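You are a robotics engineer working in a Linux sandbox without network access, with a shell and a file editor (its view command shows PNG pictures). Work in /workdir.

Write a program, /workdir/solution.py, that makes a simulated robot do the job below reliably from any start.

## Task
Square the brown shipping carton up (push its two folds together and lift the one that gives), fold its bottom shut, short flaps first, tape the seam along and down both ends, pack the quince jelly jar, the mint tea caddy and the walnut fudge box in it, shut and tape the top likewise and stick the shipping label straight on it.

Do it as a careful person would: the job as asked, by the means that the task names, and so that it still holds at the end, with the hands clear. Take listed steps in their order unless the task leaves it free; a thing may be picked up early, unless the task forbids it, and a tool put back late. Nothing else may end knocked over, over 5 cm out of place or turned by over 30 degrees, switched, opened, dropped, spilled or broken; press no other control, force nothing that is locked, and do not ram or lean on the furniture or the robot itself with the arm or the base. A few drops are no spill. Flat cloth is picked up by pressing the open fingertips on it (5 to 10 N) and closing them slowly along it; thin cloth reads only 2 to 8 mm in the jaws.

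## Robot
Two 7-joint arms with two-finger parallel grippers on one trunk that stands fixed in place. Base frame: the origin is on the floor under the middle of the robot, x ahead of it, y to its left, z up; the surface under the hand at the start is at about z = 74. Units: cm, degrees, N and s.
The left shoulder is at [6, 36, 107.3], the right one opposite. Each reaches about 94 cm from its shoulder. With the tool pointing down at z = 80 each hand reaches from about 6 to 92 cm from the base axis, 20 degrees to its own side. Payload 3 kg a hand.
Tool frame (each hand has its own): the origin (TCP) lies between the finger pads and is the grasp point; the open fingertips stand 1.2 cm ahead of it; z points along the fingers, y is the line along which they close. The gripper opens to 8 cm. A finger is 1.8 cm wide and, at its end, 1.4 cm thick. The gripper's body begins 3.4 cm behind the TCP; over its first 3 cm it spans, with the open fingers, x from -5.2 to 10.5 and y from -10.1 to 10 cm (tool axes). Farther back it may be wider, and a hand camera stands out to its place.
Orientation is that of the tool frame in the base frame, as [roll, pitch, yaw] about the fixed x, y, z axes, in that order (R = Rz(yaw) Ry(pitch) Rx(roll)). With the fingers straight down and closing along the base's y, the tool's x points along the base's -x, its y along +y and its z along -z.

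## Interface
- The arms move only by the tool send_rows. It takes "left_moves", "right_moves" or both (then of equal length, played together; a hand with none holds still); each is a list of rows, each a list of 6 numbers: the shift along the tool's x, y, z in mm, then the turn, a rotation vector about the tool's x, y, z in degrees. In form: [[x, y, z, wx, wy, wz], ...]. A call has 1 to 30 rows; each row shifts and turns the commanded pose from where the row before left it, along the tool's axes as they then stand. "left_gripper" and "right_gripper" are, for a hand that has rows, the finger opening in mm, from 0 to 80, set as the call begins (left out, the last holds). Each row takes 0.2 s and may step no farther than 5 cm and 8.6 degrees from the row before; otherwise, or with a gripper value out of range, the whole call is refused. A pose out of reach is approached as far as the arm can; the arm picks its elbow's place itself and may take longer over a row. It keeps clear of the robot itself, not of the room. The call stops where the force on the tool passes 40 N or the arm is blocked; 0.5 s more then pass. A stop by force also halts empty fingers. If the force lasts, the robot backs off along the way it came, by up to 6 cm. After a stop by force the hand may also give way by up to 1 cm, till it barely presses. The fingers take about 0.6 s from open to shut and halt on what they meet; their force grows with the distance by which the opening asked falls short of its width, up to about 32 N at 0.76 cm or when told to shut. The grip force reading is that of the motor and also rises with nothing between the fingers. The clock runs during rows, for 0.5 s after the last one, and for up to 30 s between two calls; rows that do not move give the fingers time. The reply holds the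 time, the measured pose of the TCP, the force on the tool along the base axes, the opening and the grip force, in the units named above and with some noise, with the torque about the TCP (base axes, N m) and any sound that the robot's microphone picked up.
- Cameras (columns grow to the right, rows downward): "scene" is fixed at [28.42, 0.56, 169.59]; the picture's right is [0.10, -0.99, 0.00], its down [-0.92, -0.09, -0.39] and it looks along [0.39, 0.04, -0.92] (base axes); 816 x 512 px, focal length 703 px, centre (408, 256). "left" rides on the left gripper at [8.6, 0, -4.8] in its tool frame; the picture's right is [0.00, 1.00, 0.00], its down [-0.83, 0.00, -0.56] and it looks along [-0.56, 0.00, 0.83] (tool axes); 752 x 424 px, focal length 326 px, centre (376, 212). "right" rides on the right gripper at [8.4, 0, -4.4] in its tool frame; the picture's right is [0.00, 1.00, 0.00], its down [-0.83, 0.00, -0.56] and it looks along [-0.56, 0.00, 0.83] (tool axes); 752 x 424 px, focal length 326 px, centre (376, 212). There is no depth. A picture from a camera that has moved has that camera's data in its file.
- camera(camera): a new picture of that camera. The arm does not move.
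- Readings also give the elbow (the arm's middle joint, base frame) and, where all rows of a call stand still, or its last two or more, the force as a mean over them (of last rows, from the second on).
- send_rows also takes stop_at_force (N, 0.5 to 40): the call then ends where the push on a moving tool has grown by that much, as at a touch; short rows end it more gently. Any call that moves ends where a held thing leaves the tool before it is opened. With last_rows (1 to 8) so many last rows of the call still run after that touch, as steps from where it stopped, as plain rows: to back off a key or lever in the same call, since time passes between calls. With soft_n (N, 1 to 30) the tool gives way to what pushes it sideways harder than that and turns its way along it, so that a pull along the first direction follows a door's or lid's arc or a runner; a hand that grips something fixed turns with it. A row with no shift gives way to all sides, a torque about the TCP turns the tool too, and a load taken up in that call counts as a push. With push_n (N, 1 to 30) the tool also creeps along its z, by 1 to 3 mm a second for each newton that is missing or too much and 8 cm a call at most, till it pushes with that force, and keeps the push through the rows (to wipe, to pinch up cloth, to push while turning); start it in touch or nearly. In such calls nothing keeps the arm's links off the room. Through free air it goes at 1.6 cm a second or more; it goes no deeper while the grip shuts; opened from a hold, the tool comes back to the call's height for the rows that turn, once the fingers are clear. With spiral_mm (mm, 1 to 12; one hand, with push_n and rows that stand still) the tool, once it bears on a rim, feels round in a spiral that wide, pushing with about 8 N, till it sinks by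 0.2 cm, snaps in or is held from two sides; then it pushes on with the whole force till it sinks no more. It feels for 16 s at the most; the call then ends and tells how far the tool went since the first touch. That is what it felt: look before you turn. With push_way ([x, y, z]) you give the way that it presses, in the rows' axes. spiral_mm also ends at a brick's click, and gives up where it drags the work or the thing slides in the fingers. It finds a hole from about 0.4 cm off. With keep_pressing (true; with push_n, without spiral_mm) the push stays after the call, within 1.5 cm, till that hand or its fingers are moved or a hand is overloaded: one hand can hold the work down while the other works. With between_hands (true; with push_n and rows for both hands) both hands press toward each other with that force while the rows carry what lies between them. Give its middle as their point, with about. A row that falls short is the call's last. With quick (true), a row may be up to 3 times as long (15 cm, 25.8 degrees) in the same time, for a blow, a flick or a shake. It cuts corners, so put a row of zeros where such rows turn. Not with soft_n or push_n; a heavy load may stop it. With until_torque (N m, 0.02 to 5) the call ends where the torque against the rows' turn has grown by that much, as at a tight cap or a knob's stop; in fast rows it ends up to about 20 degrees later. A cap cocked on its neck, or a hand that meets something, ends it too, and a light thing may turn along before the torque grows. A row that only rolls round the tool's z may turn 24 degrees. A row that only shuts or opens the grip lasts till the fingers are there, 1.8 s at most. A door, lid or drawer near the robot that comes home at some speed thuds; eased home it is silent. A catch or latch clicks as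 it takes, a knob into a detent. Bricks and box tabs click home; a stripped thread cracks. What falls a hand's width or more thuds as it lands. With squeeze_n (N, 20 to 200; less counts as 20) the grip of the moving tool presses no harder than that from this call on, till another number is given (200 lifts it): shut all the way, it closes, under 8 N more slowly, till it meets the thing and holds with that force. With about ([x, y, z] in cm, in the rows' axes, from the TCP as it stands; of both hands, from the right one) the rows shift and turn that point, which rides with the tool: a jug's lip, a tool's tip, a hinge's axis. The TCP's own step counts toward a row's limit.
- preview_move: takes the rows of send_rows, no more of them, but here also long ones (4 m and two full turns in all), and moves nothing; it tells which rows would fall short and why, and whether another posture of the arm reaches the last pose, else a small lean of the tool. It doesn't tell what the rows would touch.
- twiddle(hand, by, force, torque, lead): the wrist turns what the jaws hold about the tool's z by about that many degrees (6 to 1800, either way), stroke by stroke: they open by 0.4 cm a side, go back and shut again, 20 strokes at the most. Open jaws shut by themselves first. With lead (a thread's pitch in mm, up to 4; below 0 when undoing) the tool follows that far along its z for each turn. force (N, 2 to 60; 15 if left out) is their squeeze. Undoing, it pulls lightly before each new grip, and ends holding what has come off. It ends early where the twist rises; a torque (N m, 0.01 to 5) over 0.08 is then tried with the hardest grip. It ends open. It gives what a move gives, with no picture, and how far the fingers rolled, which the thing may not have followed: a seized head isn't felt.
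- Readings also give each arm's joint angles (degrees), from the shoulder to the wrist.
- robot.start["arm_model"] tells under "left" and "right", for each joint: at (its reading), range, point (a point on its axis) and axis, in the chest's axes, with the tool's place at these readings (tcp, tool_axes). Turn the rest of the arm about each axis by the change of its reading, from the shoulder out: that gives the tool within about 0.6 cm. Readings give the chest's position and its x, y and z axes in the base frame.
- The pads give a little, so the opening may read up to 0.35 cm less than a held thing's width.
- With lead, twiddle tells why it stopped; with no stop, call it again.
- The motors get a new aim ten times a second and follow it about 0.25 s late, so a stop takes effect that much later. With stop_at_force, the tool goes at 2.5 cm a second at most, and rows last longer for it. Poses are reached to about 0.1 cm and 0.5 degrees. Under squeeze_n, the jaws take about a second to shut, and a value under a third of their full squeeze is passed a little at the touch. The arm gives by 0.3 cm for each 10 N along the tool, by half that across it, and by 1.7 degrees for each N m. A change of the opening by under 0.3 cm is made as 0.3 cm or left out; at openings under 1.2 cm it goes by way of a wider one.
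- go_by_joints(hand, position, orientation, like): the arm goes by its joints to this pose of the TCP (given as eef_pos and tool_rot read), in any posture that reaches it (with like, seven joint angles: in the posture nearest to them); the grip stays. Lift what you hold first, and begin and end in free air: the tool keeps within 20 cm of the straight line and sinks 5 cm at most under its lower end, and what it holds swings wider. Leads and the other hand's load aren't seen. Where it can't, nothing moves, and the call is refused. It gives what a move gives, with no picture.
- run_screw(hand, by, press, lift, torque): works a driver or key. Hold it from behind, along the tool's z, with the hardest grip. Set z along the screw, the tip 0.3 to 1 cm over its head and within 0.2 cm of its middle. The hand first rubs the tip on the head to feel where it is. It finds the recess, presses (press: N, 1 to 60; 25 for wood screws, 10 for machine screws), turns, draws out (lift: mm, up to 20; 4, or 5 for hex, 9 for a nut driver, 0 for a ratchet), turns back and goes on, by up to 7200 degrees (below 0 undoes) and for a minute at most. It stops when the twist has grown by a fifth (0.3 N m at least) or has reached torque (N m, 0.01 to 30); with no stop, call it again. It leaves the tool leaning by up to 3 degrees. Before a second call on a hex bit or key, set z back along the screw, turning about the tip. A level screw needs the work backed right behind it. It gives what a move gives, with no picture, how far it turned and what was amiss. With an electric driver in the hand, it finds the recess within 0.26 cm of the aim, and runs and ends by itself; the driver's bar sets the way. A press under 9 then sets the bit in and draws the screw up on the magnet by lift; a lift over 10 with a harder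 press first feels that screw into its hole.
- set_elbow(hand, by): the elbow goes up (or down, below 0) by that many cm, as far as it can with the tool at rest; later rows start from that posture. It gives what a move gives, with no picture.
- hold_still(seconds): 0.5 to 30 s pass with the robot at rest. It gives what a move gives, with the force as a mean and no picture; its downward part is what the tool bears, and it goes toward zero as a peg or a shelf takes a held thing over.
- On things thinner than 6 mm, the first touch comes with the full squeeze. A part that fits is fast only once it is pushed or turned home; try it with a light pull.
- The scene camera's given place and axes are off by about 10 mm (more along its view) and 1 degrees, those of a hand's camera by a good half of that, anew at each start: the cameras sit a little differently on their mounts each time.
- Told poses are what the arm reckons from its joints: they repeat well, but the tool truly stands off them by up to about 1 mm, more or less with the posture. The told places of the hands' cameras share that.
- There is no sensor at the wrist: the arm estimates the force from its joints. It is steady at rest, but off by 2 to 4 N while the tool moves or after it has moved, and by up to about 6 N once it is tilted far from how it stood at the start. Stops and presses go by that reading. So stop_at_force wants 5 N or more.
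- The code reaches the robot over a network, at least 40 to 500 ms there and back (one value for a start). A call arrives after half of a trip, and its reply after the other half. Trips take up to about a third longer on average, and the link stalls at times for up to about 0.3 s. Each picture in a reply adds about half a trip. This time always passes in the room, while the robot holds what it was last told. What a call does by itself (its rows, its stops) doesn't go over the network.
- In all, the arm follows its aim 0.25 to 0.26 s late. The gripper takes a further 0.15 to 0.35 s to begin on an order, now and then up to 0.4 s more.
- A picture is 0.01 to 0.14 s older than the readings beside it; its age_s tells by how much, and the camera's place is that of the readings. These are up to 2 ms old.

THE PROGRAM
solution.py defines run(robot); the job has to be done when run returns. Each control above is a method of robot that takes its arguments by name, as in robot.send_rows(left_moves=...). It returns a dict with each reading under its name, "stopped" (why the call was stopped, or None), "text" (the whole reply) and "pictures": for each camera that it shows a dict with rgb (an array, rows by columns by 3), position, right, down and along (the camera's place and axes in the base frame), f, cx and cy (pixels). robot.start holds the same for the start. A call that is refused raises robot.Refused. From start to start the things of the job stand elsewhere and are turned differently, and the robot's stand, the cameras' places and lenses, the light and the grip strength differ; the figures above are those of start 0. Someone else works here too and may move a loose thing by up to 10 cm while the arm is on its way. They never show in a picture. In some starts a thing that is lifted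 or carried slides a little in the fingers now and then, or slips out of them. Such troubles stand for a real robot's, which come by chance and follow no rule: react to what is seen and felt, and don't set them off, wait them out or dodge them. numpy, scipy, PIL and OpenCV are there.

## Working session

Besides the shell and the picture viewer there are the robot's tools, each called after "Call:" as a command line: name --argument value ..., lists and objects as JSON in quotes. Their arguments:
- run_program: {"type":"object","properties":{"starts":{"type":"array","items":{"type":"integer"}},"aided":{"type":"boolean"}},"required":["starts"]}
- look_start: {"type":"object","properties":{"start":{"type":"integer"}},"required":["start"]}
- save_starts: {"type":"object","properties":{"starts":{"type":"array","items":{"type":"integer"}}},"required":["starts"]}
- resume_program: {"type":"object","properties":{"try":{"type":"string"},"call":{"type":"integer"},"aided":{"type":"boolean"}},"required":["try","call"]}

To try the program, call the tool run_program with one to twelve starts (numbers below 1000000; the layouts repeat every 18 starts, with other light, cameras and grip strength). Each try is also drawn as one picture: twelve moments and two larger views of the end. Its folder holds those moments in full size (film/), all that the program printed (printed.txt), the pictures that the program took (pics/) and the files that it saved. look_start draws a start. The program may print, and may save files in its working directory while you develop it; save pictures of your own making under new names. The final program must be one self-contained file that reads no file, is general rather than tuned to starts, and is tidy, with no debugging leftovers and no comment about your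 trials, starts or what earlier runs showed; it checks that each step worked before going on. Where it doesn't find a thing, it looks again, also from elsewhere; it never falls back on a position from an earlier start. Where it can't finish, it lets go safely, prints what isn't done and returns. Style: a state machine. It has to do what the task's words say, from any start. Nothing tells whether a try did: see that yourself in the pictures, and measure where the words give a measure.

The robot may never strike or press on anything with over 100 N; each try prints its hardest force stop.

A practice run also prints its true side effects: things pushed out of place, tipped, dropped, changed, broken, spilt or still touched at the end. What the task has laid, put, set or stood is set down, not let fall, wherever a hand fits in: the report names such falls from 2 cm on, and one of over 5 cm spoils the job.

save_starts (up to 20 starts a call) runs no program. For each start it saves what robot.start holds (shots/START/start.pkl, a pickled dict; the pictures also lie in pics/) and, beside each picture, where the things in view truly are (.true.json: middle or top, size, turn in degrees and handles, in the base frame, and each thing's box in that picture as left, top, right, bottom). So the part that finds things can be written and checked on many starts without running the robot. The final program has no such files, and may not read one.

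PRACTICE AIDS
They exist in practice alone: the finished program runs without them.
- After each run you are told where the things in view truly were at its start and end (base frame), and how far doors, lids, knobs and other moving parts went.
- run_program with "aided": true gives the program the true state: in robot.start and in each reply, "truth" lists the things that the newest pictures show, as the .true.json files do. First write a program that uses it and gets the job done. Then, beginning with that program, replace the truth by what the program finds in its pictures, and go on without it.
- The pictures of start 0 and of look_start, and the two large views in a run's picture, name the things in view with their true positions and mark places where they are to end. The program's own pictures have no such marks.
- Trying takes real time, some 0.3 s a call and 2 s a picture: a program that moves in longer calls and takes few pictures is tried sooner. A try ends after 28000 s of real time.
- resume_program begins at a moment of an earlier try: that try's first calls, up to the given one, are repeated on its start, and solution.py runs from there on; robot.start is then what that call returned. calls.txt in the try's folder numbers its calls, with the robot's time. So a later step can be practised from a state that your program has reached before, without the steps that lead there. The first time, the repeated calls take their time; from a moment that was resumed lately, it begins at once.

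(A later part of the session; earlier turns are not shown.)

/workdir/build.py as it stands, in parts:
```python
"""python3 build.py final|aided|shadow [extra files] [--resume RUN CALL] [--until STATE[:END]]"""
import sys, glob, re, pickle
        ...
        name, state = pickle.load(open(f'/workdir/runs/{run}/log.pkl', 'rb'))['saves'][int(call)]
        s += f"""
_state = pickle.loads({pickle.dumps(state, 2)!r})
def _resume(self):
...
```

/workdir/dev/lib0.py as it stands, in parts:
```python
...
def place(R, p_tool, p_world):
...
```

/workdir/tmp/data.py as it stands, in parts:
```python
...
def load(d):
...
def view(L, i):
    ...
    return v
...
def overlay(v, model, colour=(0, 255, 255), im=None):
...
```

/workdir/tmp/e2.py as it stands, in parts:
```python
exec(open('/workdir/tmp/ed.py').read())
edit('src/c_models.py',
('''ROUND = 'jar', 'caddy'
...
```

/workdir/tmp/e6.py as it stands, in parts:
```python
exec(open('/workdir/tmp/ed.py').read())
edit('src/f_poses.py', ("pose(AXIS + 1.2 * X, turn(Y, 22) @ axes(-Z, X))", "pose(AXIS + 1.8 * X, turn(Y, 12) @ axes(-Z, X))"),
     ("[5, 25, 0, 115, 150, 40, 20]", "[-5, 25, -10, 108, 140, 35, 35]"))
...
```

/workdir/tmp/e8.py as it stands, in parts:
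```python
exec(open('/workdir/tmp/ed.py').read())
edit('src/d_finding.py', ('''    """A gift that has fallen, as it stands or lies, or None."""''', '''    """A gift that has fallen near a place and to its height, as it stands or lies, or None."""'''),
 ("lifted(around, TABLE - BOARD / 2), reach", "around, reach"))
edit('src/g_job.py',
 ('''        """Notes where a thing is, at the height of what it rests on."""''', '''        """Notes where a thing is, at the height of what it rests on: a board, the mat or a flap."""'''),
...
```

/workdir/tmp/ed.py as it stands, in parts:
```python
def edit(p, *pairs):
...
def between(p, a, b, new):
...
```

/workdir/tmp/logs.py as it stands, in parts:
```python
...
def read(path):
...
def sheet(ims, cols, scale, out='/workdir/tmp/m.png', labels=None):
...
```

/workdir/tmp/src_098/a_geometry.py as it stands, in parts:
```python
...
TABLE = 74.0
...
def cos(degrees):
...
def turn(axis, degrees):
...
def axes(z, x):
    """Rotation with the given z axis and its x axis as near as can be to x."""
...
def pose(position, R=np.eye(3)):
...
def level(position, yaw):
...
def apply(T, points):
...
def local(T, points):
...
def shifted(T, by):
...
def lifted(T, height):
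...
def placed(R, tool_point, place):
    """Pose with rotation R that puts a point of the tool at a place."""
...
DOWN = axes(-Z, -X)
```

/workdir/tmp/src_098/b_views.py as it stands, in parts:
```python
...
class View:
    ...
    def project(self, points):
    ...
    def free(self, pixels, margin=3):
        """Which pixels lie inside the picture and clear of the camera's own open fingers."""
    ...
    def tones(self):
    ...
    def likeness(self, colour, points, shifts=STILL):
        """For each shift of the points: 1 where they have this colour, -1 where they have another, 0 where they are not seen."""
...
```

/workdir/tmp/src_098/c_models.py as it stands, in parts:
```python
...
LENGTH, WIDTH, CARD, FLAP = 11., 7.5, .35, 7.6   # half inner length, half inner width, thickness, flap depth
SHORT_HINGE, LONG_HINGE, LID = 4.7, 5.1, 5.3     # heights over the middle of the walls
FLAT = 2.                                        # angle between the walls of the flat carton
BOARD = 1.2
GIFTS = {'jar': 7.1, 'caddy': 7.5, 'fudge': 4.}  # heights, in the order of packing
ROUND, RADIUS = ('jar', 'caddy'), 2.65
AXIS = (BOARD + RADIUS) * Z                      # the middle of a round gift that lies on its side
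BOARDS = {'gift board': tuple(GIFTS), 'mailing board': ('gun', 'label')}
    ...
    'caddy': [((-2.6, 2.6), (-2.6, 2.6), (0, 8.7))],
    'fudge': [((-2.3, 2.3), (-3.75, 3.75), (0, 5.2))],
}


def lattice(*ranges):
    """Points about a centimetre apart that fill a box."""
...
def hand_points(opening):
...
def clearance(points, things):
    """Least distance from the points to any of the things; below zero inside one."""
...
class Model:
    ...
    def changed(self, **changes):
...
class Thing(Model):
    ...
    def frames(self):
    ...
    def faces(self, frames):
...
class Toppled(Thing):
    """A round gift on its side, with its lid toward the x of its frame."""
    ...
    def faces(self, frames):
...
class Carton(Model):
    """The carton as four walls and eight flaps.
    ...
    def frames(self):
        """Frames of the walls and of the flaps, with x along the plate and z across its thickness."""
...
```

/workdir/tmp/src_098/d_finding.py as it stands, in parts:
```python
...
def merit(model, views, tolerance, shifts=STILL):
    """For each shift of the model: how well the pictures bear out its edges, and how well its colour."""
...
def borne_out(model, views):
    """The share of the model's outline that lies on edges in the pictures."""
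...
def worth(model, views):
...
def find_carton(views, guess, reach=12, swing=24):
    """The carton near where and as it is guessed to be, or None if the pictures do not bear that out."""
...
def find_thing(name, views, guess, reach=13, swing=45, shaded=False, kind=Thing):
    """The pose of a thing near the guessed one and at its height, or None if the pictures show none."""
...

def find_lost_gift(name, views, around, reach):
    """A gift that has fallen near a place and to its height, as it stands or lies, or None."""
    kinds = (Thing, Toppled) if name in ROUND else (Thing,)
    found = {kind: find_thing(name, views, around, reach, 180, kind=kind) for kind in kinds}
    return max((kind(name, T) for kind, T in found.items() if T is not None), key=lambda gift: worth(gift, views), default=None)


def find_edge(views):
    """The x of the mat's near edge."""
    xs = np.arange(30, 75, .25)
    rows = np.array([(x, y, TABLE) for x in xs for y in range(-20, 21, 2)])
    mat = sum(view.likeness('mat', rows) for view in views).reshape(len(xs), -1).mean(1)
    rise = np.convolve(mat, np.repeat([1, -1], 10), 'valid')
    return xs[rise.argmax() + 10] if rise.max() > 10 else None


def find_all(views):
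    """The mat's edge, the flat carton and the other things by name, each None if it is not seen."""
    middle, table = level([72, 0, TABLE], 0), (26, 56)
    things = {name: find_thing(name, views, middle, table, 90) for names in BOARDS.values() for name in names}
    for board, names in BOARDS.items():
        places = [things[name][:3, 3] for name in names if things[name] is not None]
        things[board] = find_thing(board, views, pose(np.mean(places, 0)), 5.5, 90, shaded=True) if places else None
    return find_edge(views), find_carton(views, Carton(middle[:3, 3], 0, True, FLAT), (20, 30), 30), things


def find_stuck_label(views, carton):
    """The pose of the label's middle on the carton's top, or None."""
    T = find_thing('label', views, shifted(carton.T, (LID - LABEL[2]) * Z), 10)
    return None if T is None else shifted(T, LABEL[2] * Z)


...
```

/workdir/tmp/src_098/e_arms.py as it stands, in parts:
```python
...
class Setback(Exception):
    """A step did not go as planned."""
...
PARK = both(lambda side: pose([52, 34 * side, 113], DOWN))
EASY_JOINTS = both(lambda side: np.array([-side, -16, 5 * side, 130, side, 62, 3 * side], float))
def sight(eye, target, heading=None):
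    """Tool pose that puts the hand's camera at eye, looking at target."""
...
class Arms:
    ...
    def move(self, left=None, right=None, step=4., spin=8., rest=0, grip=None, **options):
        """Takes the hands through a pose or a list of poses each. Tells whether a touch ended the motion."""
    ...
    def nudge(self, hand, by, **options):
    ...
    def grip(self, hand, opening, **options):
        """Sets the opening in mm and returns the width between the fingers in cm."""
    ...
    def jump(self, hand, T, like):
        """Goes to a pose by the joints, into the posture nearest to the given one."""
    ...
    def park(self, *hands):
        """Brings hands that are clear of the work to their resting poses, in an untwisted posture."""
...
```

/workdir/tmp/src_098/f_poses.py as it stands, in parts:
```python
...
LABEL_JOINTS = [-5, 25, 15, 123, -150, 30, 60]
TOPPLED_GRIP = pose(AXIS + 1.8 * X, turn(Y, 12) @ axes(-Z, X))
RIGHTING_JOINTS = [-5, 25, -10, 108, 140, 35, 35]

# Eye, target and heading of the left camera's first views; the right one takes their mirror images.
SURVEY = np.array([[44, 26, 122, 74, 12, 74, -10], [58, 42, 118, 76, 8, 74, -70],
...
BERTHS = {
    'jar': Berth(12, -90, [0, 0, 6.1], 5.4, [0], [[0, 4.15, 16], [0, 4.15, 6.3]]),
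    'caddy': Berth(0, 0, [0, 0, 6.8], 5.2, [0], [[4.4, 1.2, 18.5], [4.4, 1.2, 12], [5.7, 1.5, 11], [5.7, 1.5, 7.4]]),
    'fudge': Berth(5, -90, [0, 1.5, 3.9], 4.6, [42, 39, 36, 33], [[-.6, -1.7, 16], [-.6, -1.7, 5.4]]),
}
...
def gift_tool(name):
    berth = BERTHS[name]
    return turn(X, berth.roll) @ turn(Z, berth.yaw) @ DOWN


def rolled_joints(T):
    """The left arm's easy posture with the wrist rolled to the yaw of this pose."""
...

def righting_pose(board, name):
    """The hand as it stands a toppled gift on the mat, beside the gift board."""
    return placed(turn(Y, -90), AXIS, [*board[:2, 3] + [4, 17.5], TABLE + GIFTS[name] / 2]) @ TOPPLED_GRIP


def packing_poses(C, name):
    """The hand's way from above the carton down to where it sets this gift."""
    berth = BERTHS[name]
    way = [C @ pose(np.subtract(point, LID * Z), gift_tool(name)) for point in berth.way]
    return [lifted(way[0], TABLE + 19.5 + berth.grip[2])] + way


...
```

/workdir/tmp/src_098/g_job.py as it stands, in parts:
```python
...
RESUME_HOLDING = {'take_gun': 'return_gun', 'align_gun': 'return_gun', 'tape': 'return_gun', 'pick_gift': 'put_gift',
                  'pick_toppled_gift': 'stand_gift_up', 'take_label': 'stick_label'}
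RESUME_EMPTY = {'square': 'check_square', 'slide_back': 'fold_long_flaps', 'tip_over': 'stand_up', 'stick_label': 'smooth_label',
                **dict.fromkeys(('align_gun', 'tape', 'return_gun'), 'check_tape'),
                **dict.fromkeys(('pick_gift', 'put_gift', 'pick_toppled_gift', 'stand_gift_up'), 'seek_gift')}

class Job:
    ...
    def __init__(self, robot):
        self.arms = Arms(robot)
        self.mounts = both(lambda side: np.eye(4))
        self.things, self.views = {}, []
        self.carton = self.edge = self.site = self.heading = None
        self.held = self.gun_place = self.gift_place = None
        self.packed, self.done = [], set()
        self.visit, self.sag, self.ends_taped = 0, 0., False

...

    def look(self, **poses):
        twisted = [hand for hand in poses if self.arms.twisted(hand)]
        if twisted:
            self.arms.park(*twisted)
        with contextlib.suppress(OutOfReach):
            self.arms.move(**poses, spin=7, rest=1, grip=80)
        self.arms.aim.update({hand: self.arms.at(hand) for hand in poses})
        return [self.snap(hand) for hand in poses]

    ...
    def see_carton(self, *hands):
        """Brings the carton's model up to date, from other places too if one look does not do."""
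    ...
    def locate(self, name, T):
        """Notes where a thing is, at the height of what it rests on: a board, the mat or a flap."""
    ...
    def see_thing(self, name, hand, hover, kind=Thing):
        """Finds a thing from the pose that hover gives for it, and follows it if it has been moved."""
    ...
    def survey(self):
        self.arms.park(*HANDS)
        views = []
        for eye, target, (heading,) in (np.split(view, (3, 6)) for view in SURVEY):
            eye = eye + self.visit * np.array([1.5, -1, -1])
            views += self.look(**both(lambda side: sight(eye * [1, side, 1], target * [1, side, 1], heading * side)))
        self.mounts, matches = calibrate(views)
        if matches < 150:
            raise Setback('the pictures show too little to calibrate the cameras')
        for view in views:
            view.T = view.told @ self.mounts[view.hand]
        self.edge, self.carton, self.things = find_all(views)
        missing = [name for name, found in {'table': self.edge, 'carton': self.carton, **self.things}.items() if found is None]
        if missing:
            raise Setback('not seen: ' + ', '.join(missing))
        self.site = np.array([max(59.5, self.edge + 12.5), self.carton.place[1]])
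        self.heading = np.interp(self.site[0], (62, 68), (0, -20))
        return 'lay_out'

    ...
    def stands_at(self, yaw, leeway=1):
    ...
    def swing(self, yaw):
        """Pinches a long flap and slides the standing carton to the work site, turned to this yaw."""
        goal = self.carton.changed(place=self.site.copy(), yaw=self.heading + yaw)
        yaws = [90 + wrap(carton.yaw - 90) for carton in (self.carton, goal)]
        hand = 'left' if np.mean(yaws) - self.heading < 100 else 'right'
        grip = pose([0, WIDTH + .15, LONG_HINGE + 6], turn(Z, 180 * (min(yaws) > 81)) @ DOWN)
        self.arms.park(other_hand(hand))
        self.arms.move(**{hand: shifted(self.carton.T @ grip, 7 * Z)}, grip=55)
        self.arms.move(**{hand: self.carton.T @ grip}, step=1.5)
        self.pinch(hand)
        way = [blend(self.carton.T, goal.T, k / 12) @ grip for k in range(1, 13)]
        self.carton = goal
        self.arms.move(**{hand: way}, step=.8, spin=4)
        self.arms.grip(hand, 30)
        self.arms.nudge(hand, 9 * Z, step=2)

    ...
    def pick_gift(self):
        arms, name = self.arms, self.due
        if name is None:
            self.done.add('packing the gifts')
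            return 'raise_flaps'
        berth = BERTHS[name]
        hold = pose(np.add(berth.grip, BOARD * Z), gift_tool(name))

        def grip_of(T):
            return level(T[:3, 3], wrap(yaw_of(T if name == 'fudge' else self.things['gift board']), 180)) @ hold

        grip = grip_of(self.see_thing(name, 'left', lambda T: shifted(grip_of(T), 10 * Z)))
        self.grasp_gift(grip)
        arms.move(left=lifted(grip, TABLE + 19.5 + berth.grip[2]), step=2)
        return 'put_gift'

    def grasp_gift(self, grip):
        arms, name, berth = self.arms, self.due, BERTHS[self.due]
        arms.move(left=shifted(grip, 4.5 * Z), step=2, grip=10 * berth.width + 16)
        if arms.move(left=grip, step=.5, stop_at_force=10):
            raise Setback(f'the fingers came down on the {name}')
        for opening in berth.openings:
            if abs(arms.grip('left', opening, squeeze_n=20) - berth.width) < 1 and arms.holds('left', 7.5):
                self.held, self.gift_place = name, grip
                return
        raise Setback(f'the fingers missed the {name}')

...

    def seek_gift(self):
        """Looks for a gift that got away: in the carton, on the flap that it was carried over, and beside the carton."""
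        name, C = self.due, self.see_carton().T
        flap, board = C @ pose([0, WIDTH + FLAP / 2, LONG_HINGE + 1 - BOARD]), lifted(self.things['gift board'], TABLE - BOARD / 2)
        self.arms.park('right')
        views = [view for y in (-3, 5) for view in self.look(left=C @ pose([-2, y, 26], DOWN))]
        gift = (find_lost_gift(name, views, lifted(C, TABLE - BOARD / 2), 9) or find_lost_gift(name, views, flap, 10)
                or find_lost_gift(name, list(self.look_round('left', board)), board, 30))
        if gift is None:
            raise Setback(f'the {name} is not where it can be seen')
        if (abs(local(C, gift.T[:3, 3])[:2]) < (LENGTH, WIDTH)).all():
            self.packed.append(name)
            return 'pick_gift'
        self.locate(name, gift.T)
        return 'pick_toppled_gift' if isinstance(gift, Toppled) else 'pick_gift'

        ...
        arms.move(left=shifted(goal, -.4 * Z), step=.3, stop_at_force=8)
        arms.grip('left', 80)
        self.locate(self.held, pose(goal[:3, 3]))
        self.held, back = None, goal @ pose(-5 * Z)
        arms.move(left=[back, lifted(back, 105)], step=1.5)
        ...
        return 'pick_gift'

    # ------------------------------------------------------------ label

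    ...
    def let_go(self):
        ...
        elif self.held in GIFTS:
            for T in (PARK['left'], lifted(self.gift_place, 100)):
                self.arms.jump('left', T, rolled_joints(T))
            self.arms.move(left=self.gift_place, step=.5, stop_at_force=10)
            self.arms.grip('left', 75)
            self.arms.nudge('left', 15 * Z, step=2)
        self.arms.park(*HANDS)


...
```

```bash
cd /workdir && export OMP_NUM_THREADS=1 && grep -n "> caddy Top [0-9]" -B3 runs/098_start77/trace.txt | cut -c1-120; cat > tmp/w2.py <<'E'
exec(open('/workdir/tmp/data.py').read())
from multiprocessing import Pool
def one(a):
    run, i = a; L = load(run); st = [s for n, s in L['saves'].values() if s['things']][0]; v = view(L, i)
    B = lifted(st['things']['gift board'], TABLE - BOARD / 2); t = time.time()
    g = find_lost_gift('caddy', [v], pose(B[:3,3]), (26, 36))
    tr = v.truth and {t['name']: t for t in v.truth}.get('mint tea caddy')
    return run, i, g and (type(g).__name__, g.place.round(1).tolist(), round(g.yaw), round(borne_out(g, [v]), 2), round(merit(g, [v], 2)[1][0], 2)), tr and (tr['centre'][:2], tr.get('tilt')), round(time.time() - t, 1)
jobs = []
for run in ('098_start77', '098_start85', '086_start1007'):
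    L = load(run); idx = [i for i, p in enumerate(L['pictures']) if p['state'] in ('seek_gift', 'pick_toppled_gift') and p['hand'] == 'left']
    jobs += [(run, i) for i in idx[:9]]
for r in Pool(8).map(one, jobs): print(*r)
E
python3 tmp/w2.py
```

```text
322- #296 722s look:1019  L 58.9,28.1,105.3 F0,2,0 w7.97/0 q5,1,3,119,-1,65,-9 e35 
323- #298 724s look:1019  L 69.8,27.2,102.4 F2,2,1 w7.97/0 q7,25,6,90,-18,77,-49 e32 
324-   > caddy Thi None sh0.33 col0.18
325:   > caddy Top 78.9,2.3,73.4 y142.0 sh0.63 col0.19
098_start77 40 ('Toppled', [94.4, -3.7], -16, np.float64(0.64), np.float64(0.0)) None 1.7
098_start77 42 None None 2.3
098_start77 43 None None 2.0
098_start77 44 ('Toppled', [78.6, 1.8], 151, np.float64(0.88), np.float64(0.03)) None 2.2
098_start77 45 None None 2.1
098_start77 46 ('Toppled', [79.0, 1.9], 146, np.float64(0.88), np.float64(0.21)) None 2.0
098_start77 47 ('Toppled', [94.4, -3.6], -19, np.float64(0.66), np.float64(0.0)) None 2.3
098_start77 49 None None 1.9
098_start77 50 None None 1.9
098_start85 39 ('Toppled', [91.5, -6.4], -89, np.float64(0.72), np.float64(0.0)) None 2.1
098_start85 41 None None 1.9
098_start85 42 ('Toppled', [56.9, 23.5], 166, np.float64(0.68), np.float64(0.0)) None 1.7
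098_start85 43 ('Toppled', [74.6, 49.5], -103, np.float64(0.64), np.float64(0.94)) None 1.5
098_start85 44 ('Toppled', [74.5, 49.4], -102, np.float64(0.68), np.float64(0.86)) None 1.7
098_start85 45 None None 1.7
098_start85 46 ('Toppled', [74.8, 50.3], -110, np.float64(0.64), np.float64(0.99)) None 1.5
```

```bash
cd /workdir && export OMP_NUM_THREADS=1 && python3 - <<'E'
exec(open('/workdir/tmp/data.py').read())
L=load('098_start77'); ims=[]
for i in (40,42,43,44,45,46):
    v=view(L,i); g=Toppled('caddy',level([79,1.9,TABLE-BOARD],148)); im=overlay(v,g); ims.append(im)
    u=v.project(g.faces(g.frames())).astype(int)
    if v.free(u).all():
        t=v.tones[u[:,1],u[:,0]]; print(i,(t[:,0]-t[:,1]).round(2),(t[:,2]-t[:,1]).round(2),t[:,1].round(1))
sheet(ims,3,.7,labels=list('012345'))
E
```

```text
40 [0.26 0.28 0.27 0.26 0.27 0.27 0.27 0.28 0.28] [-0.41 -0.42 -0.43 -0.41 -0.41 -0.42 -0.42 -0.44 -0.43] [4.7 4.7 4.7 4.7 4.7 4.7 4.7 4.6 4.6]
42 [0.29 0.29 0.3  0.3  0.34 0.33 0.32 0.35 0.32] [-0.45 -0.45 -0.46 -0.47 -0.49 -0.45 -0.43 -0.45 -0.45] [4.7 4.7 4.6 4.6 4.5 4.3 4.1 3.9 3.9]
43 [0.26 0.28 0.29 0.28 0.28 0.29 0.29 0.29 0.31] [-0.41 -0.39 -0.39 -0.4  -0.43 -0.45 -0.47 -0.49 -0.45] [4.7 4.7 4.7 4.7 4.6 4.6 4.6 4.5 4.5]
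46 [-0.34 -0.37 -0.37 -0.28 -0.2  -0.22 -0.26 -0.33 -0.29] [-0.48 -0.49 -0.46 -0.27 -0.18 -0.21 -0.28 -0.4  -0.4 ] [4.1 4.2 4.2 4.3 4.5 4.4 4.3 4.1 4. ]
```

View /workdir/tmp/m.png

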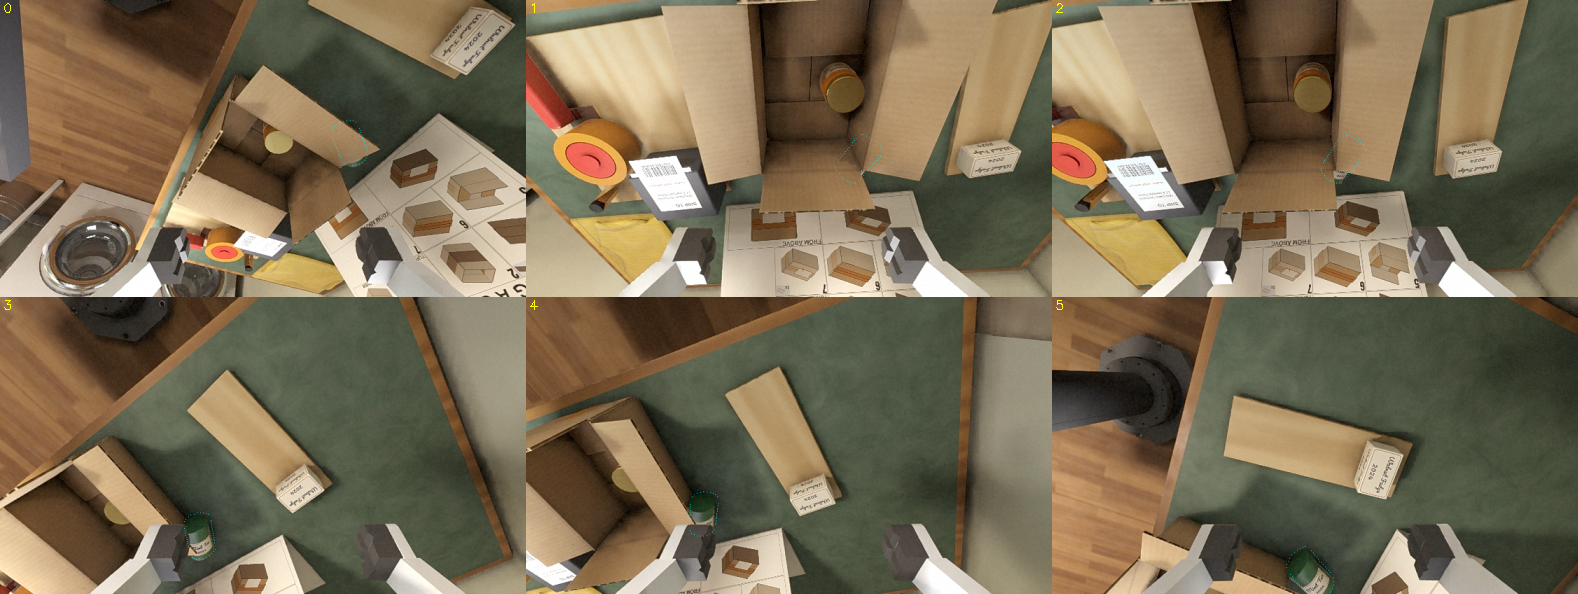

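```bash
cd /workdir && cat tmp/ed.py && python3 - <<'E'
exec(open('/workdir/tmp/ed.py').read())
edit('src/c_models.py',
("""    'fudge': [((-2.3, 2.3), (-3.75, 3.75), (0, 5.2))],
}""", """    'fudge': [((-2.3, 2.3), (-3.75, 3.75), (0, 5.2))],
    'open carton': [((-12, 12), (-8.5, 8.5), (0, 18)), ((-12, 12), (-16, 16), (9.5, 13.5))],
    'wall': [((-60, 60), (2.6, 50), (0, 100))],   # from the mat's left edge
}"""))
between('src/d_finding.py', 'def find_lost_gift', 'def find_stuck_label', '''def find_lost_gift(name, views, around, reach):
    """A gift that has fallen near a place and to its height, as it stands or lies, or None."""
    kinds = (Thing, Toppled) if name in ROUND else (Thing,)
    found = {kind: find_thing(name, views, around, reach, 180, kind=kind) for kind in kinds}
    gifts = [kind(name, T) for kind, T in found.items() if T is not None]
    return max((gift for gift in gifts if merit(gift, views, 2)[1][0] > 0), key=lambda gift: worth(gift, views), default=None)


def find_edge(views, outside, inward):
    """Where the mat begins on the way inward from a place outside it, or None."""
    line = outside + np.arange(0, 45, .25)[:, None] * inward
    rows = line[:, None] + np.arange(-20, 21, 2)[:, None] * np.cross(inward, Z)
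    mat = sum(view.likeness('mat', rows.reshape(-1, 3)) for view in views).reshape(len(line), -1).mean(1)
    rise = np.convolve(mat, np.repeat([1, -1], 10), 'valid')
    return pose(line[rise.argmax() + 10]) if rise.max() > 10 else None


def find_all(views):
    """The mat's near edge, the flat carton and the other things by name, each None if it is not seen."""
    middle, table = level([72, 0, TABLE], 0), (26, 56)
    things = {name: find_thing(name, views, middle, table, 90) for names in BOARDS.values() for name in names}
    for board, names in BOARDS.items():
        places = [things[name][:3, 3] for name in names if things[name] is not None]
        things[board] = find_thing(board, views, pose(np.mean(places, 0)), 5.5, 90, shaded=True) if places else None
    things['wall'] = find_edge(views, [78, 85, TABLE], -Y)
    return find_edge(views, [30, 0, TABLE], X), find_carton(views, Carton(middle[:3, 3], 0, True, FLAT), (20, 30), 30), things


''')
edit('src/f_poses.py',
("TOPPLED_GRIP = pose(AXIS + 1.8 * X, turn(Y, 12) @ axes(-Z, X))\n", ""),
("RIGHTING_JOINTS = [-5, 25, -10, 108, 140, 35, 35]\n", "RIGHTING_JOINTS = [-5, 25, -10, 108, 140, 35, 35]\nLOW = TABLE + 18                                   # the TCP's height at which the wrist passes under the fittings on the wall\n"))
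between('src/f_poses.py', 'def righting_pose', 'def packing_poses', '''def toppled_grip(yaw):
    """A grip on a toppled gift: by its sides near the lid at a yaw of 0, near the foot at 180, and by its ends in between."""
    return pose(AXIS + 1.8 * round(cos(yaw)) * X, turn(Z, yaw) @ turn(Y, 12) @ axes(-Z, X))


def toppled_approach(T, carton, things, edge):
    """The yaw of a grip that the hand has room for at a toppled gift, and the least slide of the carton that this takes."""
    hand = np.vstack([hand_points(8), lattice((-5, 5), (-5, 5), (-20, -20))])
    floor = lattice((-11.4, 11.4), (-7.9, 7.9), (.5, .5))
    slides = sorted(map(np.array, itertools.product((0, -2.5, -5, -7.5, -10), repeat=2)), key=np.linalg.norm)
    for yaws, slide in itertools.product([(0, 25, -25, 180, 155, -155), (90, -90)], slides):
        C = level([*carton.place + slide, TABLE], carton.yaw)
        if slide.any() and (C[0, 3] < edge + 7 or clearance(apply(C, floor), things) < .3):
            continue
        for yaw in yaws:
            way = np.vstack([apply(T @ toppled_grip(yaw), hand) + height * Z for height in (0, 4, 8, 12)])
            if clearance(way, {**things, 'open carton': C}) > 0:
                return yaw, slide
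    raise Setback('the hand has no room at the fallen gift')


def detour(board, T):
    """A way from over the gift board, where the hand has room to turn, to above a pose."""
    (x, y, z), middle = T[:3, 3], board[:2, 3]
    height = max(z, LOW)
    return [pose(place, T[:3, :3]) for place in ([*middle, 103], [*middle, height], [x, middle[1], height], [x, y, height])]


''')
edit('src/g_job.py',
("'pick_toppled_gift': 'stand_gift_up'", "'pick_toppled_gift': 'set_gift_down'"),
("'pick_toppled_gift', 'stand_gift_up'", "'pick_toppled_gift', 'set_gift_down'"),
("self.visit, self.sag, self.ends_taped = 0, 0., False", "self.visit, self.sag, self.ends_taped, self.held_by_lid = 0, 0., False, False"),
("""    def look(self, **poses):
""", """    def off_wall(self, T):
        \"\"\"A pose of the hand, moved in as far as the fittings on the wall require.\"\"\"
        if self.things.get('wall') is None:
            return T
        return shifted(T, -Y * max(0, local(self.things['wall'], apply(T, [0 * Z, -22 * Z]))[:, 1].max() + 15))

    def look(self, **poses):
"""),
("self.arms.move(**poses, spin=7, rest=1, grip=80)", "self.arms.move(**{hand: self.off_wall(T) for hand, T in poses.items()}, spin=7, rest=1, grip=80)"),
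("""        self.edge, self.carton, self.things = find_all(views)
        missing = [name for name, found in {'table': self.edge,""", """        edge, self.carton, self.things = find_all(views)
        missing = [name for name, found in {'table': edge,"""),
("        self.site = np.array([max(59.5", "        self.edge = edge[0, 3]\n        self.site = np.array([max(59.5"),
("""        \"\"\"Pinches a long flap and slides the standing carton to the work site, turned to this yaw.\"\"\"
""", """        \"\"\"Drags the carton to the work site by a long flap, turned to this yaw.\"\"\"
"""),
("""        grip = pose([0, WIDTH + .15, LONG_HINGE + 6], turn(Z, 180 * (min(yaws) > 81)) @ DOWN)
""", """        self.drag(hand, pose([0, WIDTH + .15, LONG_HINGE + 6], turn(Z, 180 * (min(yaws) > 81)) @ DOWN), goal)

    def shove(self, place):
        \"\"\"Drags the open carton to a place by its near short flap.\"\"\"
        goal = self.carton.changed(place=place.copy(), yaw=self.heading)
        self.drag('left', pose([-LENGTH - .15, 0, SHORT_HINGE + 6], turn(Z, -90) @ DOWN), goal)

    def drag(self, hand, grip, goal):
        \"\"\"Pinches a flap and slides the standing carton to the goal.\"\"\"
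"""),
("""        berth = BERTHS[name]
        hold =""", """        if not self.stands_at(0, 1.5):
            self.shove(self.site)
        berth = BERTHS[name]
        hold ="""),
("""        self.grasp_gift(grip)
        arms.move(left=lifted(grip, TABLE + 19.5 + berth.grip[2]), step=2)
""", """        self.grasp_gift(grip, 10 * berth.width + 16)
        arms.move(left=self.off_wall(lifted(grip, TABLE + 19.5 + berth.grip[2])), step=2)
"""),
("""    def grasp_gift(self, grip):
        arms, name, berth = self.arms, self.due, BERTHS[self.due]
        arms.move(left=shifted(grip, 4.5 * Z), step=2, grip=10 * berth.width + 16)
""", """    def grasp_gift(self, grip, gape):
        arms, name, berth = self.arms, self.due, BERTHS[self.due]
        if clearance(apply(grip, hand_points(8)), {'wall': self.things['wall']}) < 0:
            raise Setback(f'the {name} is too near the wall')
        arms.move(left=shifted(grip, 4.5 * Z), step=2, grip=gape)
"""),
("if abs(arms.grip('left', opening, squeeze_n=20) - berth.width) < 1 and", "if arms.grip('left', opening, squeeze_n=20) > berth.width - 1 and"),
("""            with contextlib.suppress(OutOfReach):
                arms.move(**{hand: [T, lifted(T, max(T[2, 3], 110))]}, step=1.5)
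""", """            low = lifted(T, max(T[2, 3], LOW))
            with contextlib.suppress(OutOfReach):
                arms.move(**{hand: [T, low, self.off_wall(low), self.off_wall(lifted(T, max(T[2, 3], 110)))]}, step=1.5)
"""),
("""            for T in (PARK['left'], lifted(self.gift_place, 100)):
                self.arms.jump('left', T, rolled_joints(T))
            self.arms.move(left=self.gift_place, step=.5, stop_at_force=10)
            self.arms.grip('left', 75)
            self.arms.nudge('left', 15 * Z, step=2)
""", """            self.draw_back()
            self.release_gift(self.gift_place, rolled_joints(self.gift_place))
"""))
between('src/g_job.py', '    def seek_gift(self):', '    # ------------------------------------------------------------ label', '''    def searches(self):
        """Yields views, a place and a reach: for the carton's inside, the flap that gifts are carried over, and the table."""
        C, floor = self.carton.T, TABLE - BOARD / 2
        views = [view for y in (-3, 5) for view in self.look(left=C @ pose([-2, y, 26], DOWN))]
        yield views, lifted(C, floor), 9
        yield views, C @ pose([0, WIDTH + FLAP / 2, LONG_HINGE + 1 - BOARD]), 10
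        for x, toward in itertools.product((-8, 4), ([4, -22], [16, 0], [4, 22])):
            eye = self.things['gift board'][:2, 3] + [x - self.visit, 0]
            target = [*eye + toward, floor]
            yield self.look(left=sight([*eye, 106], target)), pose(target), (24, 18)

    def seek_gift(self):
        """Looks for a gift that got away."""
        name, C = self.due, self.see_carton().T
        self.arms.park('right')
        gift = next(filter(None, (find_lost_gift(name, *where) for where in self.searches())), None)
        if gift is None:
            raise Setback(f'the {name} is not where it can be seen')
        if (abs(local(C, gift.T[:3, 3])[:2]) < (LENGTH, WIDTH)).all():
            self.packed.append(name)
            return 'pick_gift'
        self.locate(name, gift.T)
        return 'pick_toppled_gift' if isinstance(gift, Toppled) else 'pick_gift'

    def pick_toppled_gift(self):
        """Takes a toppled gift in a way that the hand has room for. The carton makes way if it has to."""
        name, board = self.due, self.things['gift board']
        T = self.see_thing(name, 'left', lambda T: sight([T[0, 3] - 7, board[1, 3], 104], T[:3, 3]), Toppled)
        others = {other: place for other, place in self.things.items() if other not in self.packed + [name]}
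        yaw, slide = toppled_approach(T, self.carton, others, self.edge)
        if slide.any():
            self.shove(self.carton.place + slide)
            return 'seek_gift'
        grip, self.held_by_lid = T @ toppled_grip(yaw), abs(yaw) < 45
        self.reach_out(grip, rolled_joints(grip))
        self.grasp_gift(grip, 80)
        return 'set_gift_down'

    def set_gift_down(self):
        """Stands a toppled gift up beside the gift board. One that is not held by its lid is laid there, to be taken anew."""
        spot = self.things['gift board'][:2, 3] + [4, 17]
        self.draw_back()
        if self.held_by_lid:
            self.release_gift(placed(turn(Y, -90), AXIS, [*spot, TABLE + GIFTS[self.held] / 2]) @ toppled_grip(0), RIGHTING_JOINTS)
        else:
            self.release_gift(pose([*spot, TABLE + RADIUS], self.gift_place[:3, :3]), rolled_joints(self.gift_place))
        return 'seek_gift'

    def release_gift(self, T, like):
        self.reach_out(T, like)
        self.arms.move(left=shifted(T, 3 * Z), step=2)
        self.arms.move(left=shifted(T, -.4 * Z), step=.3, stop_at_force=8)
        self.arms.grip('left', 80)
        self.held = None
        self.arms.move(left=T @ pose(-5 * Z), step=1.5)
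        self.draw_back()

    def reach_out(self, T, like):
        """Brings the left hand above a pose, in a posture like the given one."""
        first, *way = detour(self.things['gift board'], T)
        self.arms.jump('left', first, like)
        self.arms.move(left=way, step=2)

    def draw_back(self):
        """Brings the left hand back over the gift board, into its easy posture."""
        way = detour(self.things['gift board'], self.arms.aim['left'])
        self.arms.move(left=way[::-1], step=2)
        self.arms.jump('left', pose(way[0][:3, 3], DOWN), EASY_JOINTS['left'])

''')
E
cat tmp/fk.py | head -50; cat dev/truth.py | head -30
```

```text
def edit(p, *pairs):
    p = '/workdir/' + p; s = open(p).read()
    for a, b in pairs:
        assert s.count(a) == 1, (s.count(a), a)
        s = s.replace(a, b)
    open(p, 'w').write(s)
def between(p, a, b, new):
    p = '/workdir/' + p; s = open(p).read(); i = s.index(a); j = s.index(b, i)
    open(p, 'w').write(s[:i] + new + s[j:])
exec(open('/workdir/tmp/data.py').read())
import pickle
S = pickle.load(open(sorted(glob.glob('/workdir/shots/*/start.pkl'))[0], 'rb')); AM = S['arm_model']; CH = np.array(S['chest position'])
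for m in AM.values():
    if isinstance(m, dict) and 'at' in m: m['joints'] = [dict(at=a, point=p, axis=x) for a, p, x in zip(m['at'], m['point'], m['axis'])]
def links(hand, q):
    m = AM[hand]; J = m['joints'] if 'joints' in m else m; T = pose(CH); out = []
    for j, a in zip(J, q):
        p, R = np.array(j['point']), turn(unit(j['axis']), a - j['at']); T = T @ pose(p - R @ p, R); out.append(T)
    return out, out[-1] @ pose(m['tcp'], np.array(m['tool_axes']).T)
def meet(a, b):
    p, u, q, v = map(np.array, (a['point'], a['axis'], b['point'], b['axis'])); t = np.linalg.lstsq(np.c_[u, -v], q - p, rcond=None)[0]
    return p + t[0] * u
def balls(hand, q, gun=False):
    J = AM[hand]['joints']; Ts, tool = links(hand, q); W = meet(J[4], J[5]); E = np.array(J[3]['point'])
    f = unit(J[4]['axis']); f = f * np.sign(f @ (W - E)); s = unit(J[5]['axis']); s = s * np.sign(-s[1]); out = {}
    seg = lambda a, b, r: np.array([[*(a + (b - a) * k), r] for k in np.linspace(0, 1, 8)])
    def put(name, T, *segs): B = np.vstack(segs); B[:, :3] = apply(T, B[:, :3]); out[name] = B
    put('fore', Ts[4], seg(W - 34 * f, W - 21 * f, 5.5), seg(W - 20 * f + 4 * s, W - 10 * f + 8.5 * s, 3), seg(W - 10 * f + 8.5 * s, W + 9.5 * s, 3.3), seg(W, W + 7.5 * s, 5.3))
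    V = meet(J[6], J[5]); d = unit(np.array(AM[hand]['tcp']) - V)
    put('wrist', Ts[5], seg(W, V, 4.7), seg(V - 3.5 * d, V + 8 * d, 4.6))
    put('hand', tool, seg(np.array([0, -8, -6.]), np.array([0, 8, -6.]), 2.5), seg(np.array([0, -7.5, -8.5]), np.array([0, 7.5, -8.5]), 2.8), seg(np.array([3, 0, -7.]), np.array([8.5, 0, -6.5]), 2.6))
    if gun: put('gun', tool, *[seg(np.array([-6.9 + 4.5 * cos(a), 2.65 + 4.5 * sin(a), -1.4]), np.array([-6.9 + 4.5 * cos(a), 2.65 + 4.5 * sin(a), 1.6]), 1) for a in range(0, 360, 30)], seg(np.zeros(3), np.array([11, 0, 0.]), 1.5))
    return out
def gap(A, B):
    return min(((np.linalg.norm(a[:, None, :3] - b[:, :3], axis=2) - a[:, 3:] - b[:, 3]).min(), m, n) for m, a in A.items() for n, b in B.items())
if __name__ == '__main__':
    worst = {}
    for d in sum((sorted(glob.glob('/workdir/runs/' + g)) for g in sys.argv[1:]), []):
        if not os.path.exists(d + '/trace.txt'): continue
        q = {}; src = open(d + '/solution.py').read().split('\n')
        for l in open(d + '/trace.txt'):
            m = re.match(r' #(\d+) \d+s (\w+):(\d+)', l)
            if not m: continue
            for h, a in re.findall(r'([LR]) \S+ F\S+ w\S+ q(\S+)', l): q[h] = np.array(a.split(','), float)
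            if len(q) < 2: continue
            g = gap(balls('left', q['L']), balls('right', q['R'], m[2] == 'tape'))
            worst.setdefault((m[2], src[int(m[3]) - 1].strip()[:70]), []).append((round(g[0], 1), *g[1:], d[-2:], m[1]))
    for k, v in sorted(worst.items(), key=lambda kv: min(kv[1]))[:16]: print(*k, '|', *min(v), '| med %.1f' % np.median([x[0] for x in v]))


# ---- dev: truth -> models
CN = 'brown shipping carton'
TN = {'jar': 'quince jelly jar', 'caddy': 'mint tea caddy', 'fudge': 'walnut fudge box', 'gun': 'red tape gun', 'label': 'shipping label',
      'mailing board': 'mailing board', 'gift board': 'gift board'}
def merged(views):
    return {t['name']: t for v in views for t in v.truth or []}
def true_thing(name, T):
    t = T.get(TN[name])
    if not t: return None
    return level([*t['centre'][:2], TABLE], wrap(t['yaw'] + {'gun': 0, 'label': 90, 'mailing board': 90}.get(name, -90)))
def true_K(T):
    g = lambda n: T.get((CN + ' ' + n).strip())
    al = [180 - g(n)['now'] if n[0] == 'b' else g(n)['now'] for n in ('left wall', 'right wall', 'back wall') if g(n)]
    al = float(np.mean(al)) if al else 90.
    d = np.array([-cos(al), sin(al), 0]); n = np.array([sin(al), cos(al), 0])
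    W = {'front': -7.5 * d - .175 * Y, 'back': 7.5 * d + .175 * Y, 'left': 11 * X + .175 * n, 'right': -11 * X - .175 * n}
    P, Q, F = [], [], {}
    for w, p in W.items():
        t = g('' if w == 'front' else w + ' wall')
        if t: P.append(p); Q.append(t['centre'])
        for e, s in (('top', 1), ('bottom', -1)):
            t = g(f'{w} {e} flap')
            if t: P.append(p + Z * s * (5.1 if w in ('front', 'back') else 4.7)); Q.append(t['pivot']); F[w, s] = t['now']
    if len(P) < 3: return None
    P, Q = np.array(P), np.array(Q, float)
    R = Rotation.align_vectors(Q - Q.mean(0), P - P.mean(0))[0].as_matrix()
    return pose(Q.mean(0) - R @ P.mean(0), R), al, F
def true_carton(T, guess):
```

```bash
cd /workdir && export OMP_NUM_THREADS=1 && python3 - <<'E'
exec(open('/workdir/tmp/ed.py').read())
edit('build.py', ("""        s += f\"\"\"
_state =""", """        if 'wall' not in state['things']:
            G = {}; exec(open('/workdir/tmp/data.py').read(), G); L = G['load'](run)
            state['things']['wall'] = G['find_edge']([G['view'](L, i) for i in range(8)], [78, 85, 74.], -G['Y'])
        s += f\"\"\"
_state ="""))
E
python3 build.py shadow --until raise_flaps --resume 098_start85 220
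```

```text
shadow 1906 lines
```

Call:
resume_program --try "098_start85" --call 220 --aided true

```text
start 85: the program ran to its end; ended at 780 s after 95 calls; force stops 0; side effects: none; picture: runs/100_start85/film.png
truly, at the start (base frame, cm): brown shipping carton middle [69.2, 1.5, 74.2], turned -90.0 degrees; quince jelly jar middle [77.0, 20.5, 78.7], turned 76.0 degrees; brown shipping carton inside top [64.7, 1.5, 81.8], turned -90.0 degrees; mint tea caddy middle [67.8, 22.7, 78.9], turned 77.0 degrees; walnut fudge box middle [58.6, 24.9, 77.2], turned 76.0 degrees; shipping label middle [78.7, -33.5, 82.7], turned -87.0 degrees; brown shipping carton back wall middle [69.2, -13.5, 75.1], turned to 178.0 degrees (shut 90.0, open 0.0); brown shipping carton back bottom flap middle [60.3, -13.5, 75.1], turned to 0.0 degrees (shut 90.0, open 0.0); label feeder middle [81.3, -33.4, 78.9], turned -87.0 degrees; brown shipping carton back top flap middle [78.1, -13.5, 75.1], turned to 0.0 degrees (shut 90.0, open 0.0); mailing board middle [72.0, -41.1, 74.6], turned -87.0 degrees; red tape gun middle [70.8, -46.3, 78.1], turned 3.0 degrees; brown shipping carton left bottom flap middle [60.7, 5.0, 74.8], turned to 0.0 degrees (shut 90.0, open 0.0); gift board middle [67.8, 22.7, 74.6], turned 76.0 degrees; brown shipping carton front bottom flap middle [60.3, 1.5, 74.2], turned to 0.0 degrees (shut 90.0, open 0.0); brown shipping carton left wall middle [69.2, 5.0, 74.8], turned to 2.0 degrees (shut 90.0, open 0.0)
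truly, at the end (base frame, cm): brown shipping carton middle [64.3, 1.9, 79.2], turned -6.0 degrees; quince jelly jar middle [64.2, -1.8, 77.9], turned 84.0 degrees; brown shipping carton inside top [63.4, -5.8, 74.8], turned -6.0 degrees; mint tea caddy middle [74.6, 50.3, 76.6], turned 162.0 degrees; walnut fudge box middle [58.6, 24.9, 77.2], turned 76.0 degrees; shipping label middle [78.7, -33.5, 82.7], turned -87.0 degrees; brown shipping carton back top flap middle [62.8, -17.1, 85.5], turned to -71.5 degrees (shut 90.0, open 0.0); brown shipping carton left top flap middle [52.6, -4.6, 87.7], turned to 0.2 degrees (shut 90.0, open 0.0); brown shipping carton back wall middle [63.2, -13.5, 79.2], turned to 92.5 degrees (shut 90.0, open 0.0); brown shipping carton front top flap middle [64.7, 5.5, 85.5], turned to -72.2 degrees (shut 90.0, open 0.0); red tape gun middle [69.8, -46.3, 78.1], turned 3.0 degrees; gift board middle [67.8, 22.7, 74.6], turned 76.0 degrees; brown shipping carton right top flap middle [74.8, -7.0, 87.7], turned to 0.1 degrees (shut 90.0, open 0.0); mailing board middle [72.0, -41.1, 74.6], turned -87.0 degrees; brown shipping carton left wall middle [52.6, -4.6, 79.2], turned to 87.5 degrees (shut 90.0, open 0.0)
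truly, parts that move: brown shipping carton back wall turns from 90 (shut) to 0 (open) degrees: 178 at the start, 45 to 178 on the way, 92.5 at the end; brown shipping carton back bottom flap turns from 90 (shut) to 0 (open) degrees: 0 at the start, -1.5 to 90.3 on the way, 90.2 at the end; brown shipping carton back top flap turns from 90 (shut) to 0 (open) degrees: 0 at the start, -119.4 to 1.3 on the way, -71.5 at the end; brown shipping carton left bottom flap turns from 90 (shut) to 0 (open) degrees: 0 at the start, -1.5 to 146.6 on the way, 89.9 at the end; brown shipping carton front bottom flap turns from 90 (shut) to 0 (open) degrees: 0 at the start, -2 to 90.3 on the way, 90.2 at the end; brown shipping carton left wall turns from 90 (shut) to 0 (open) degrees: 2 at the start, 2 to 135 on the way, 87.5 at the end; brown shipping carton left top flap turns from 90 (shut) to 0 (open) degrees: 0 at the start, 0 to 0.2 on the way, 0.2 at the end; brown shipping carton front top flap turns from 90 (shut) to 0 (open) degrees: 0 at the start, -120.5 to 1.7 on the way, -72.2 at the end
! set_gift_down #247 a pose was out of reach
! set_gift_down #256 a pose was out of reach
! set_gift_down #263 a motion was refused (it found no way there; nothing moved)
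! set_gift_down #272 a pose was out of reach
! set_gift_down #281 a pose was out of reach
! set_gift_down #290 a pose was out of reach
! set_gift_down #298 a motion was refused (it found no way there; nothing moved)
Not done: packing the gifts, shutting the top, taping the top, sticking the label on. Last trouble: a motion was refused (it found no way there; nothing moved).
```

```bash
cd /workdir && cut -c1-190 runs/100_start85/trace.txt | sed -n 1,62p | grep -v recover:; grep -h "stand_gift_up" runs/09[0-7]*/trace.txt | grep JUMP | cut -c1-130 | head -6
```

```text
 #1 576s _resume:1898  L 51.9,34.0,113.0 F-0,-2,1 w8.00/0 q18,-18,-14,129,-5,69,6 e38 R 52.0,-34.0,113.0 F0,-0,1 w8.00/0 q18,-18,-14,129,-5,69,6 e-39 
== seek_gift 0 after call 221
 #222 578s look:1052  L 55.1,9.5,109.0 F-1,1,0 w8.00/0 q32,-1,-5,117,2,60,-34 e32 R 55.1,-21.1,108.9 F0,-0,-0 w8.00/0 q30,-8,-13,126,1,60,-45 e-36 
   > carton ST 63.8,-5.8 y-6.3 s92 4,-71,-1,-72/90,90,90,90 sh0.83 t1  TRUE ST 63.7,-5.8 y-6.3 s92 0,-72,0,-72/90,90,90,90
 #225 582s seek_gift:1576  R 51.9,-34.0,113.0 F1,1,-2 w8.00/0 q17,-18,-13,129,-4,69,6 e-38 
 #226 585s look:1052  L 61.4,-8.6,105.4 F-1,-2,-0 w8.00/0 q44,31,-6,78,4,72,30 e21 
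 #228 586s look:1052  L 62.3,-0.6,105.3 F-1,-1,1 w8.00/0 q40,23,-8,90,3,67,24 e24 
   > caddy Thi None sh0.88 col-0.99  TRUE 74.9,50.2 y44.0 t89
   > caddy Top None sh0.37 col0.00  TRUE 74.9,50.2 y44.0 t89
   > caddy Thi None sh0.47 col-0.37  TRUE 74.9,50.2 y44.0 t89
   > caddy Top None sh0.44 col0.00  TRUE 74.9,50.2 y44.0 t89
 #230 590s look:1052  L 61.4,14.2,101.5 F-0,-1,0 w8.00/0 q25,11,-3,113,1,56,-58 e30 
   > caddy Thi None sh0.12 col0.00  TRUE 74.9,50.2 y44.0 t89
   > caddy Top None sh0.40 col0.00  TRUE 74.9,50.2 y44.0 t89
 #232 593s look:1052  L 67.8,22.7,100.2 F-0,-2,1 w8.00/0 q26,24,-16,96,8,70,7 e29 
   > caddy Thi None sh0.20 col-0.11  TRUE 74.9,50.2 y44.0 t89
   > caddy Top 57.0,24.1,73.4 y166.0 sh0.64 col0.00  TRUE 74.9,50.2 y44.0 t89
 #234 597s look:1052  L 61.5,31.1,101.4 F-1,-1,1 w8.00/0 q31,6,-26,121,3,54,82 e34 
   > caddy Thi None sh0.56 col0.85  TRUE 74.9,50.2 y44.0 t89
   > caddy Top 74.6,49.1,73.4 y-105.5 sh0.75 col0.77  TRUE 74.9,50.2 y44.0 t89
== pick_toppled_gift 0 after call 235
 #236 598s look:1052  L 69.8,31.3,100.5 F-1,-1,2 w8.00/0 q29,21,-26,103,2,57,79 e30 
   > caddy Top 74.9,49.8,72.8 y-105.0 sh0.82 col0.99  TRUE 74.9,50.2 y44.0 t89
 #238 600s reach_out:1622 JUMP L 67.9,22.7,103.0 F0,1,1 w8.00/0 q31,18,-18,103,-8,61,93 e29 
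 #239 605s reach_out:1623  L 74.4,48.1,92.0 F0,-3,2 w8.00/0 q8,34,-19,97,-1,46,68 e35 
 #240 607s grasp_gift:1527  L 74.5,48.1,81.2 F-0,-0,1 w8.00/0 q7,45,-17,96,1,36,69 e35 
 #241 609s grasp_gift:1528  L 74.6,48.1,76.7 F0,-1,1 w8.00/0 q6,50,-16,94,2,32,69 e35 
 #242 613s grasp_gift:1531  L 74.6,48.1,76.7 F0,-1,1 w5.08/21 q6,50,-16,94,2,32,69 e35 
== set_gift_down 0 after call 242
 #243 620s draw_back:1628  L 67.9,22.7,101.1 F-0,-0,0 w5.08/21 q32,18,-18,105,-8,58,93 e29 
 #244 621s draw_back:1628  L 67.9,22.7,103.0 F0,-1,1 w5.08/22 q32,17,-18,103,-8,60,93 e29 
 #245 623s draw_back:1629 JUMP L 67.9,22.6,102.9 F-0,-0,-0 w5.08/22 q13,17,-0,103,0,61,12 e32 
 #246 628s reach_out:1622 JUMP L 67.9,22.7,103.0 F0,0,-2 w5.08/22 q98,85,-86,126,164,28,100 e4 
 #247 630s reach_out:1623  L 67.9,22.6,99.4 F-0,-0,-2 w5.08/21 q99,99,-84,126,164,30,113 e4  left hand out of reach, approached as far as the arm can: row 3 (row 3: joint 2, 5 at its end (1 
!! SETBACK set_gift_down a pose was out of reach
== recover 0 after call 247
== set_gift_down 1 after call 252
 #253 640s draw_back:1628  L 67.9,22.7,103.0 F1,0,-1 w5.08/22 q98,82,-86,126,164,27,97 e4 
 #254 645s draw_back:1629 JUMP L 67.9,22.7,103.0 F0,-1,-0 w5.08/22 q12,17,-0,102,0,61,12 e32 
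 #255 650s reach_out:1622 JUMP L 67.9,22.6,103.0 F0,0,-1 w5.08/22 q98,85,-86,126,163,28,100 e4 
 #256 651s reach_out:1623  L 68.0,22.6,99.5 F-1,-1,-2 w5.08/21 q99,99,-84,126,163,30,114 e4  left hand out of reach, approached as far as the arm can: row 3 (row 3: joint 2, 5 at its end (1 
!! SETBACK set_gift_down a pose was out of reach
== recover 1 after call 256
== set_gift_down 2 after call 261
 #262 662s draw_back:1628  L 67.9,22.7,103.0 F1,0,0 w5.08/22 q98,81,-86,125,164,26,97 e4 
   REFUSED go_by_joints a motion was refused (it found no way there; nothing moved)
!! SETBACK set_gift_down a motion was refused (it found no way there; nothing moved)
== recover 2 after call 263
 #263 659s stand_gift_up:1530 JUMP L 75.1,54.5,100.0 F2,-0,-2 w5.02/21 q-2,23,-14,108,140,25,37 e39 
 #268 676s stand_gift_up:1537 JUMP L 52.0,34.0,113.0 F0,-3,0 w8.02/0 q-0,-17,2,128,1,69,2 e36 
 #298 758s stand_gift_up:1537 JUMP L 75.1,54.6,100.0 F2,-2,-1 w5.28/20 q-6,23,-10,108,140,24,35 e39 
 #303 775s stand_gift_up:1544 JUMP L 52.0,34.0,113.0 F0,-2,0 w7.98/0 q0,-17,2,128,1,69,2 e36 
 #351 888s stand_gift_up:1537 JUMP L 75.2,54.5,100.0 F2,0,-3 w5.28/21 q-4,23,-12,108,139,25,37 e39 
 #356 906s stand_gift_up:1544 JUMP L 52.0,34.0,113.0 F1,-1,-0 w7.98/0 q0,-17,2,128,0,69,2 e36 
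```

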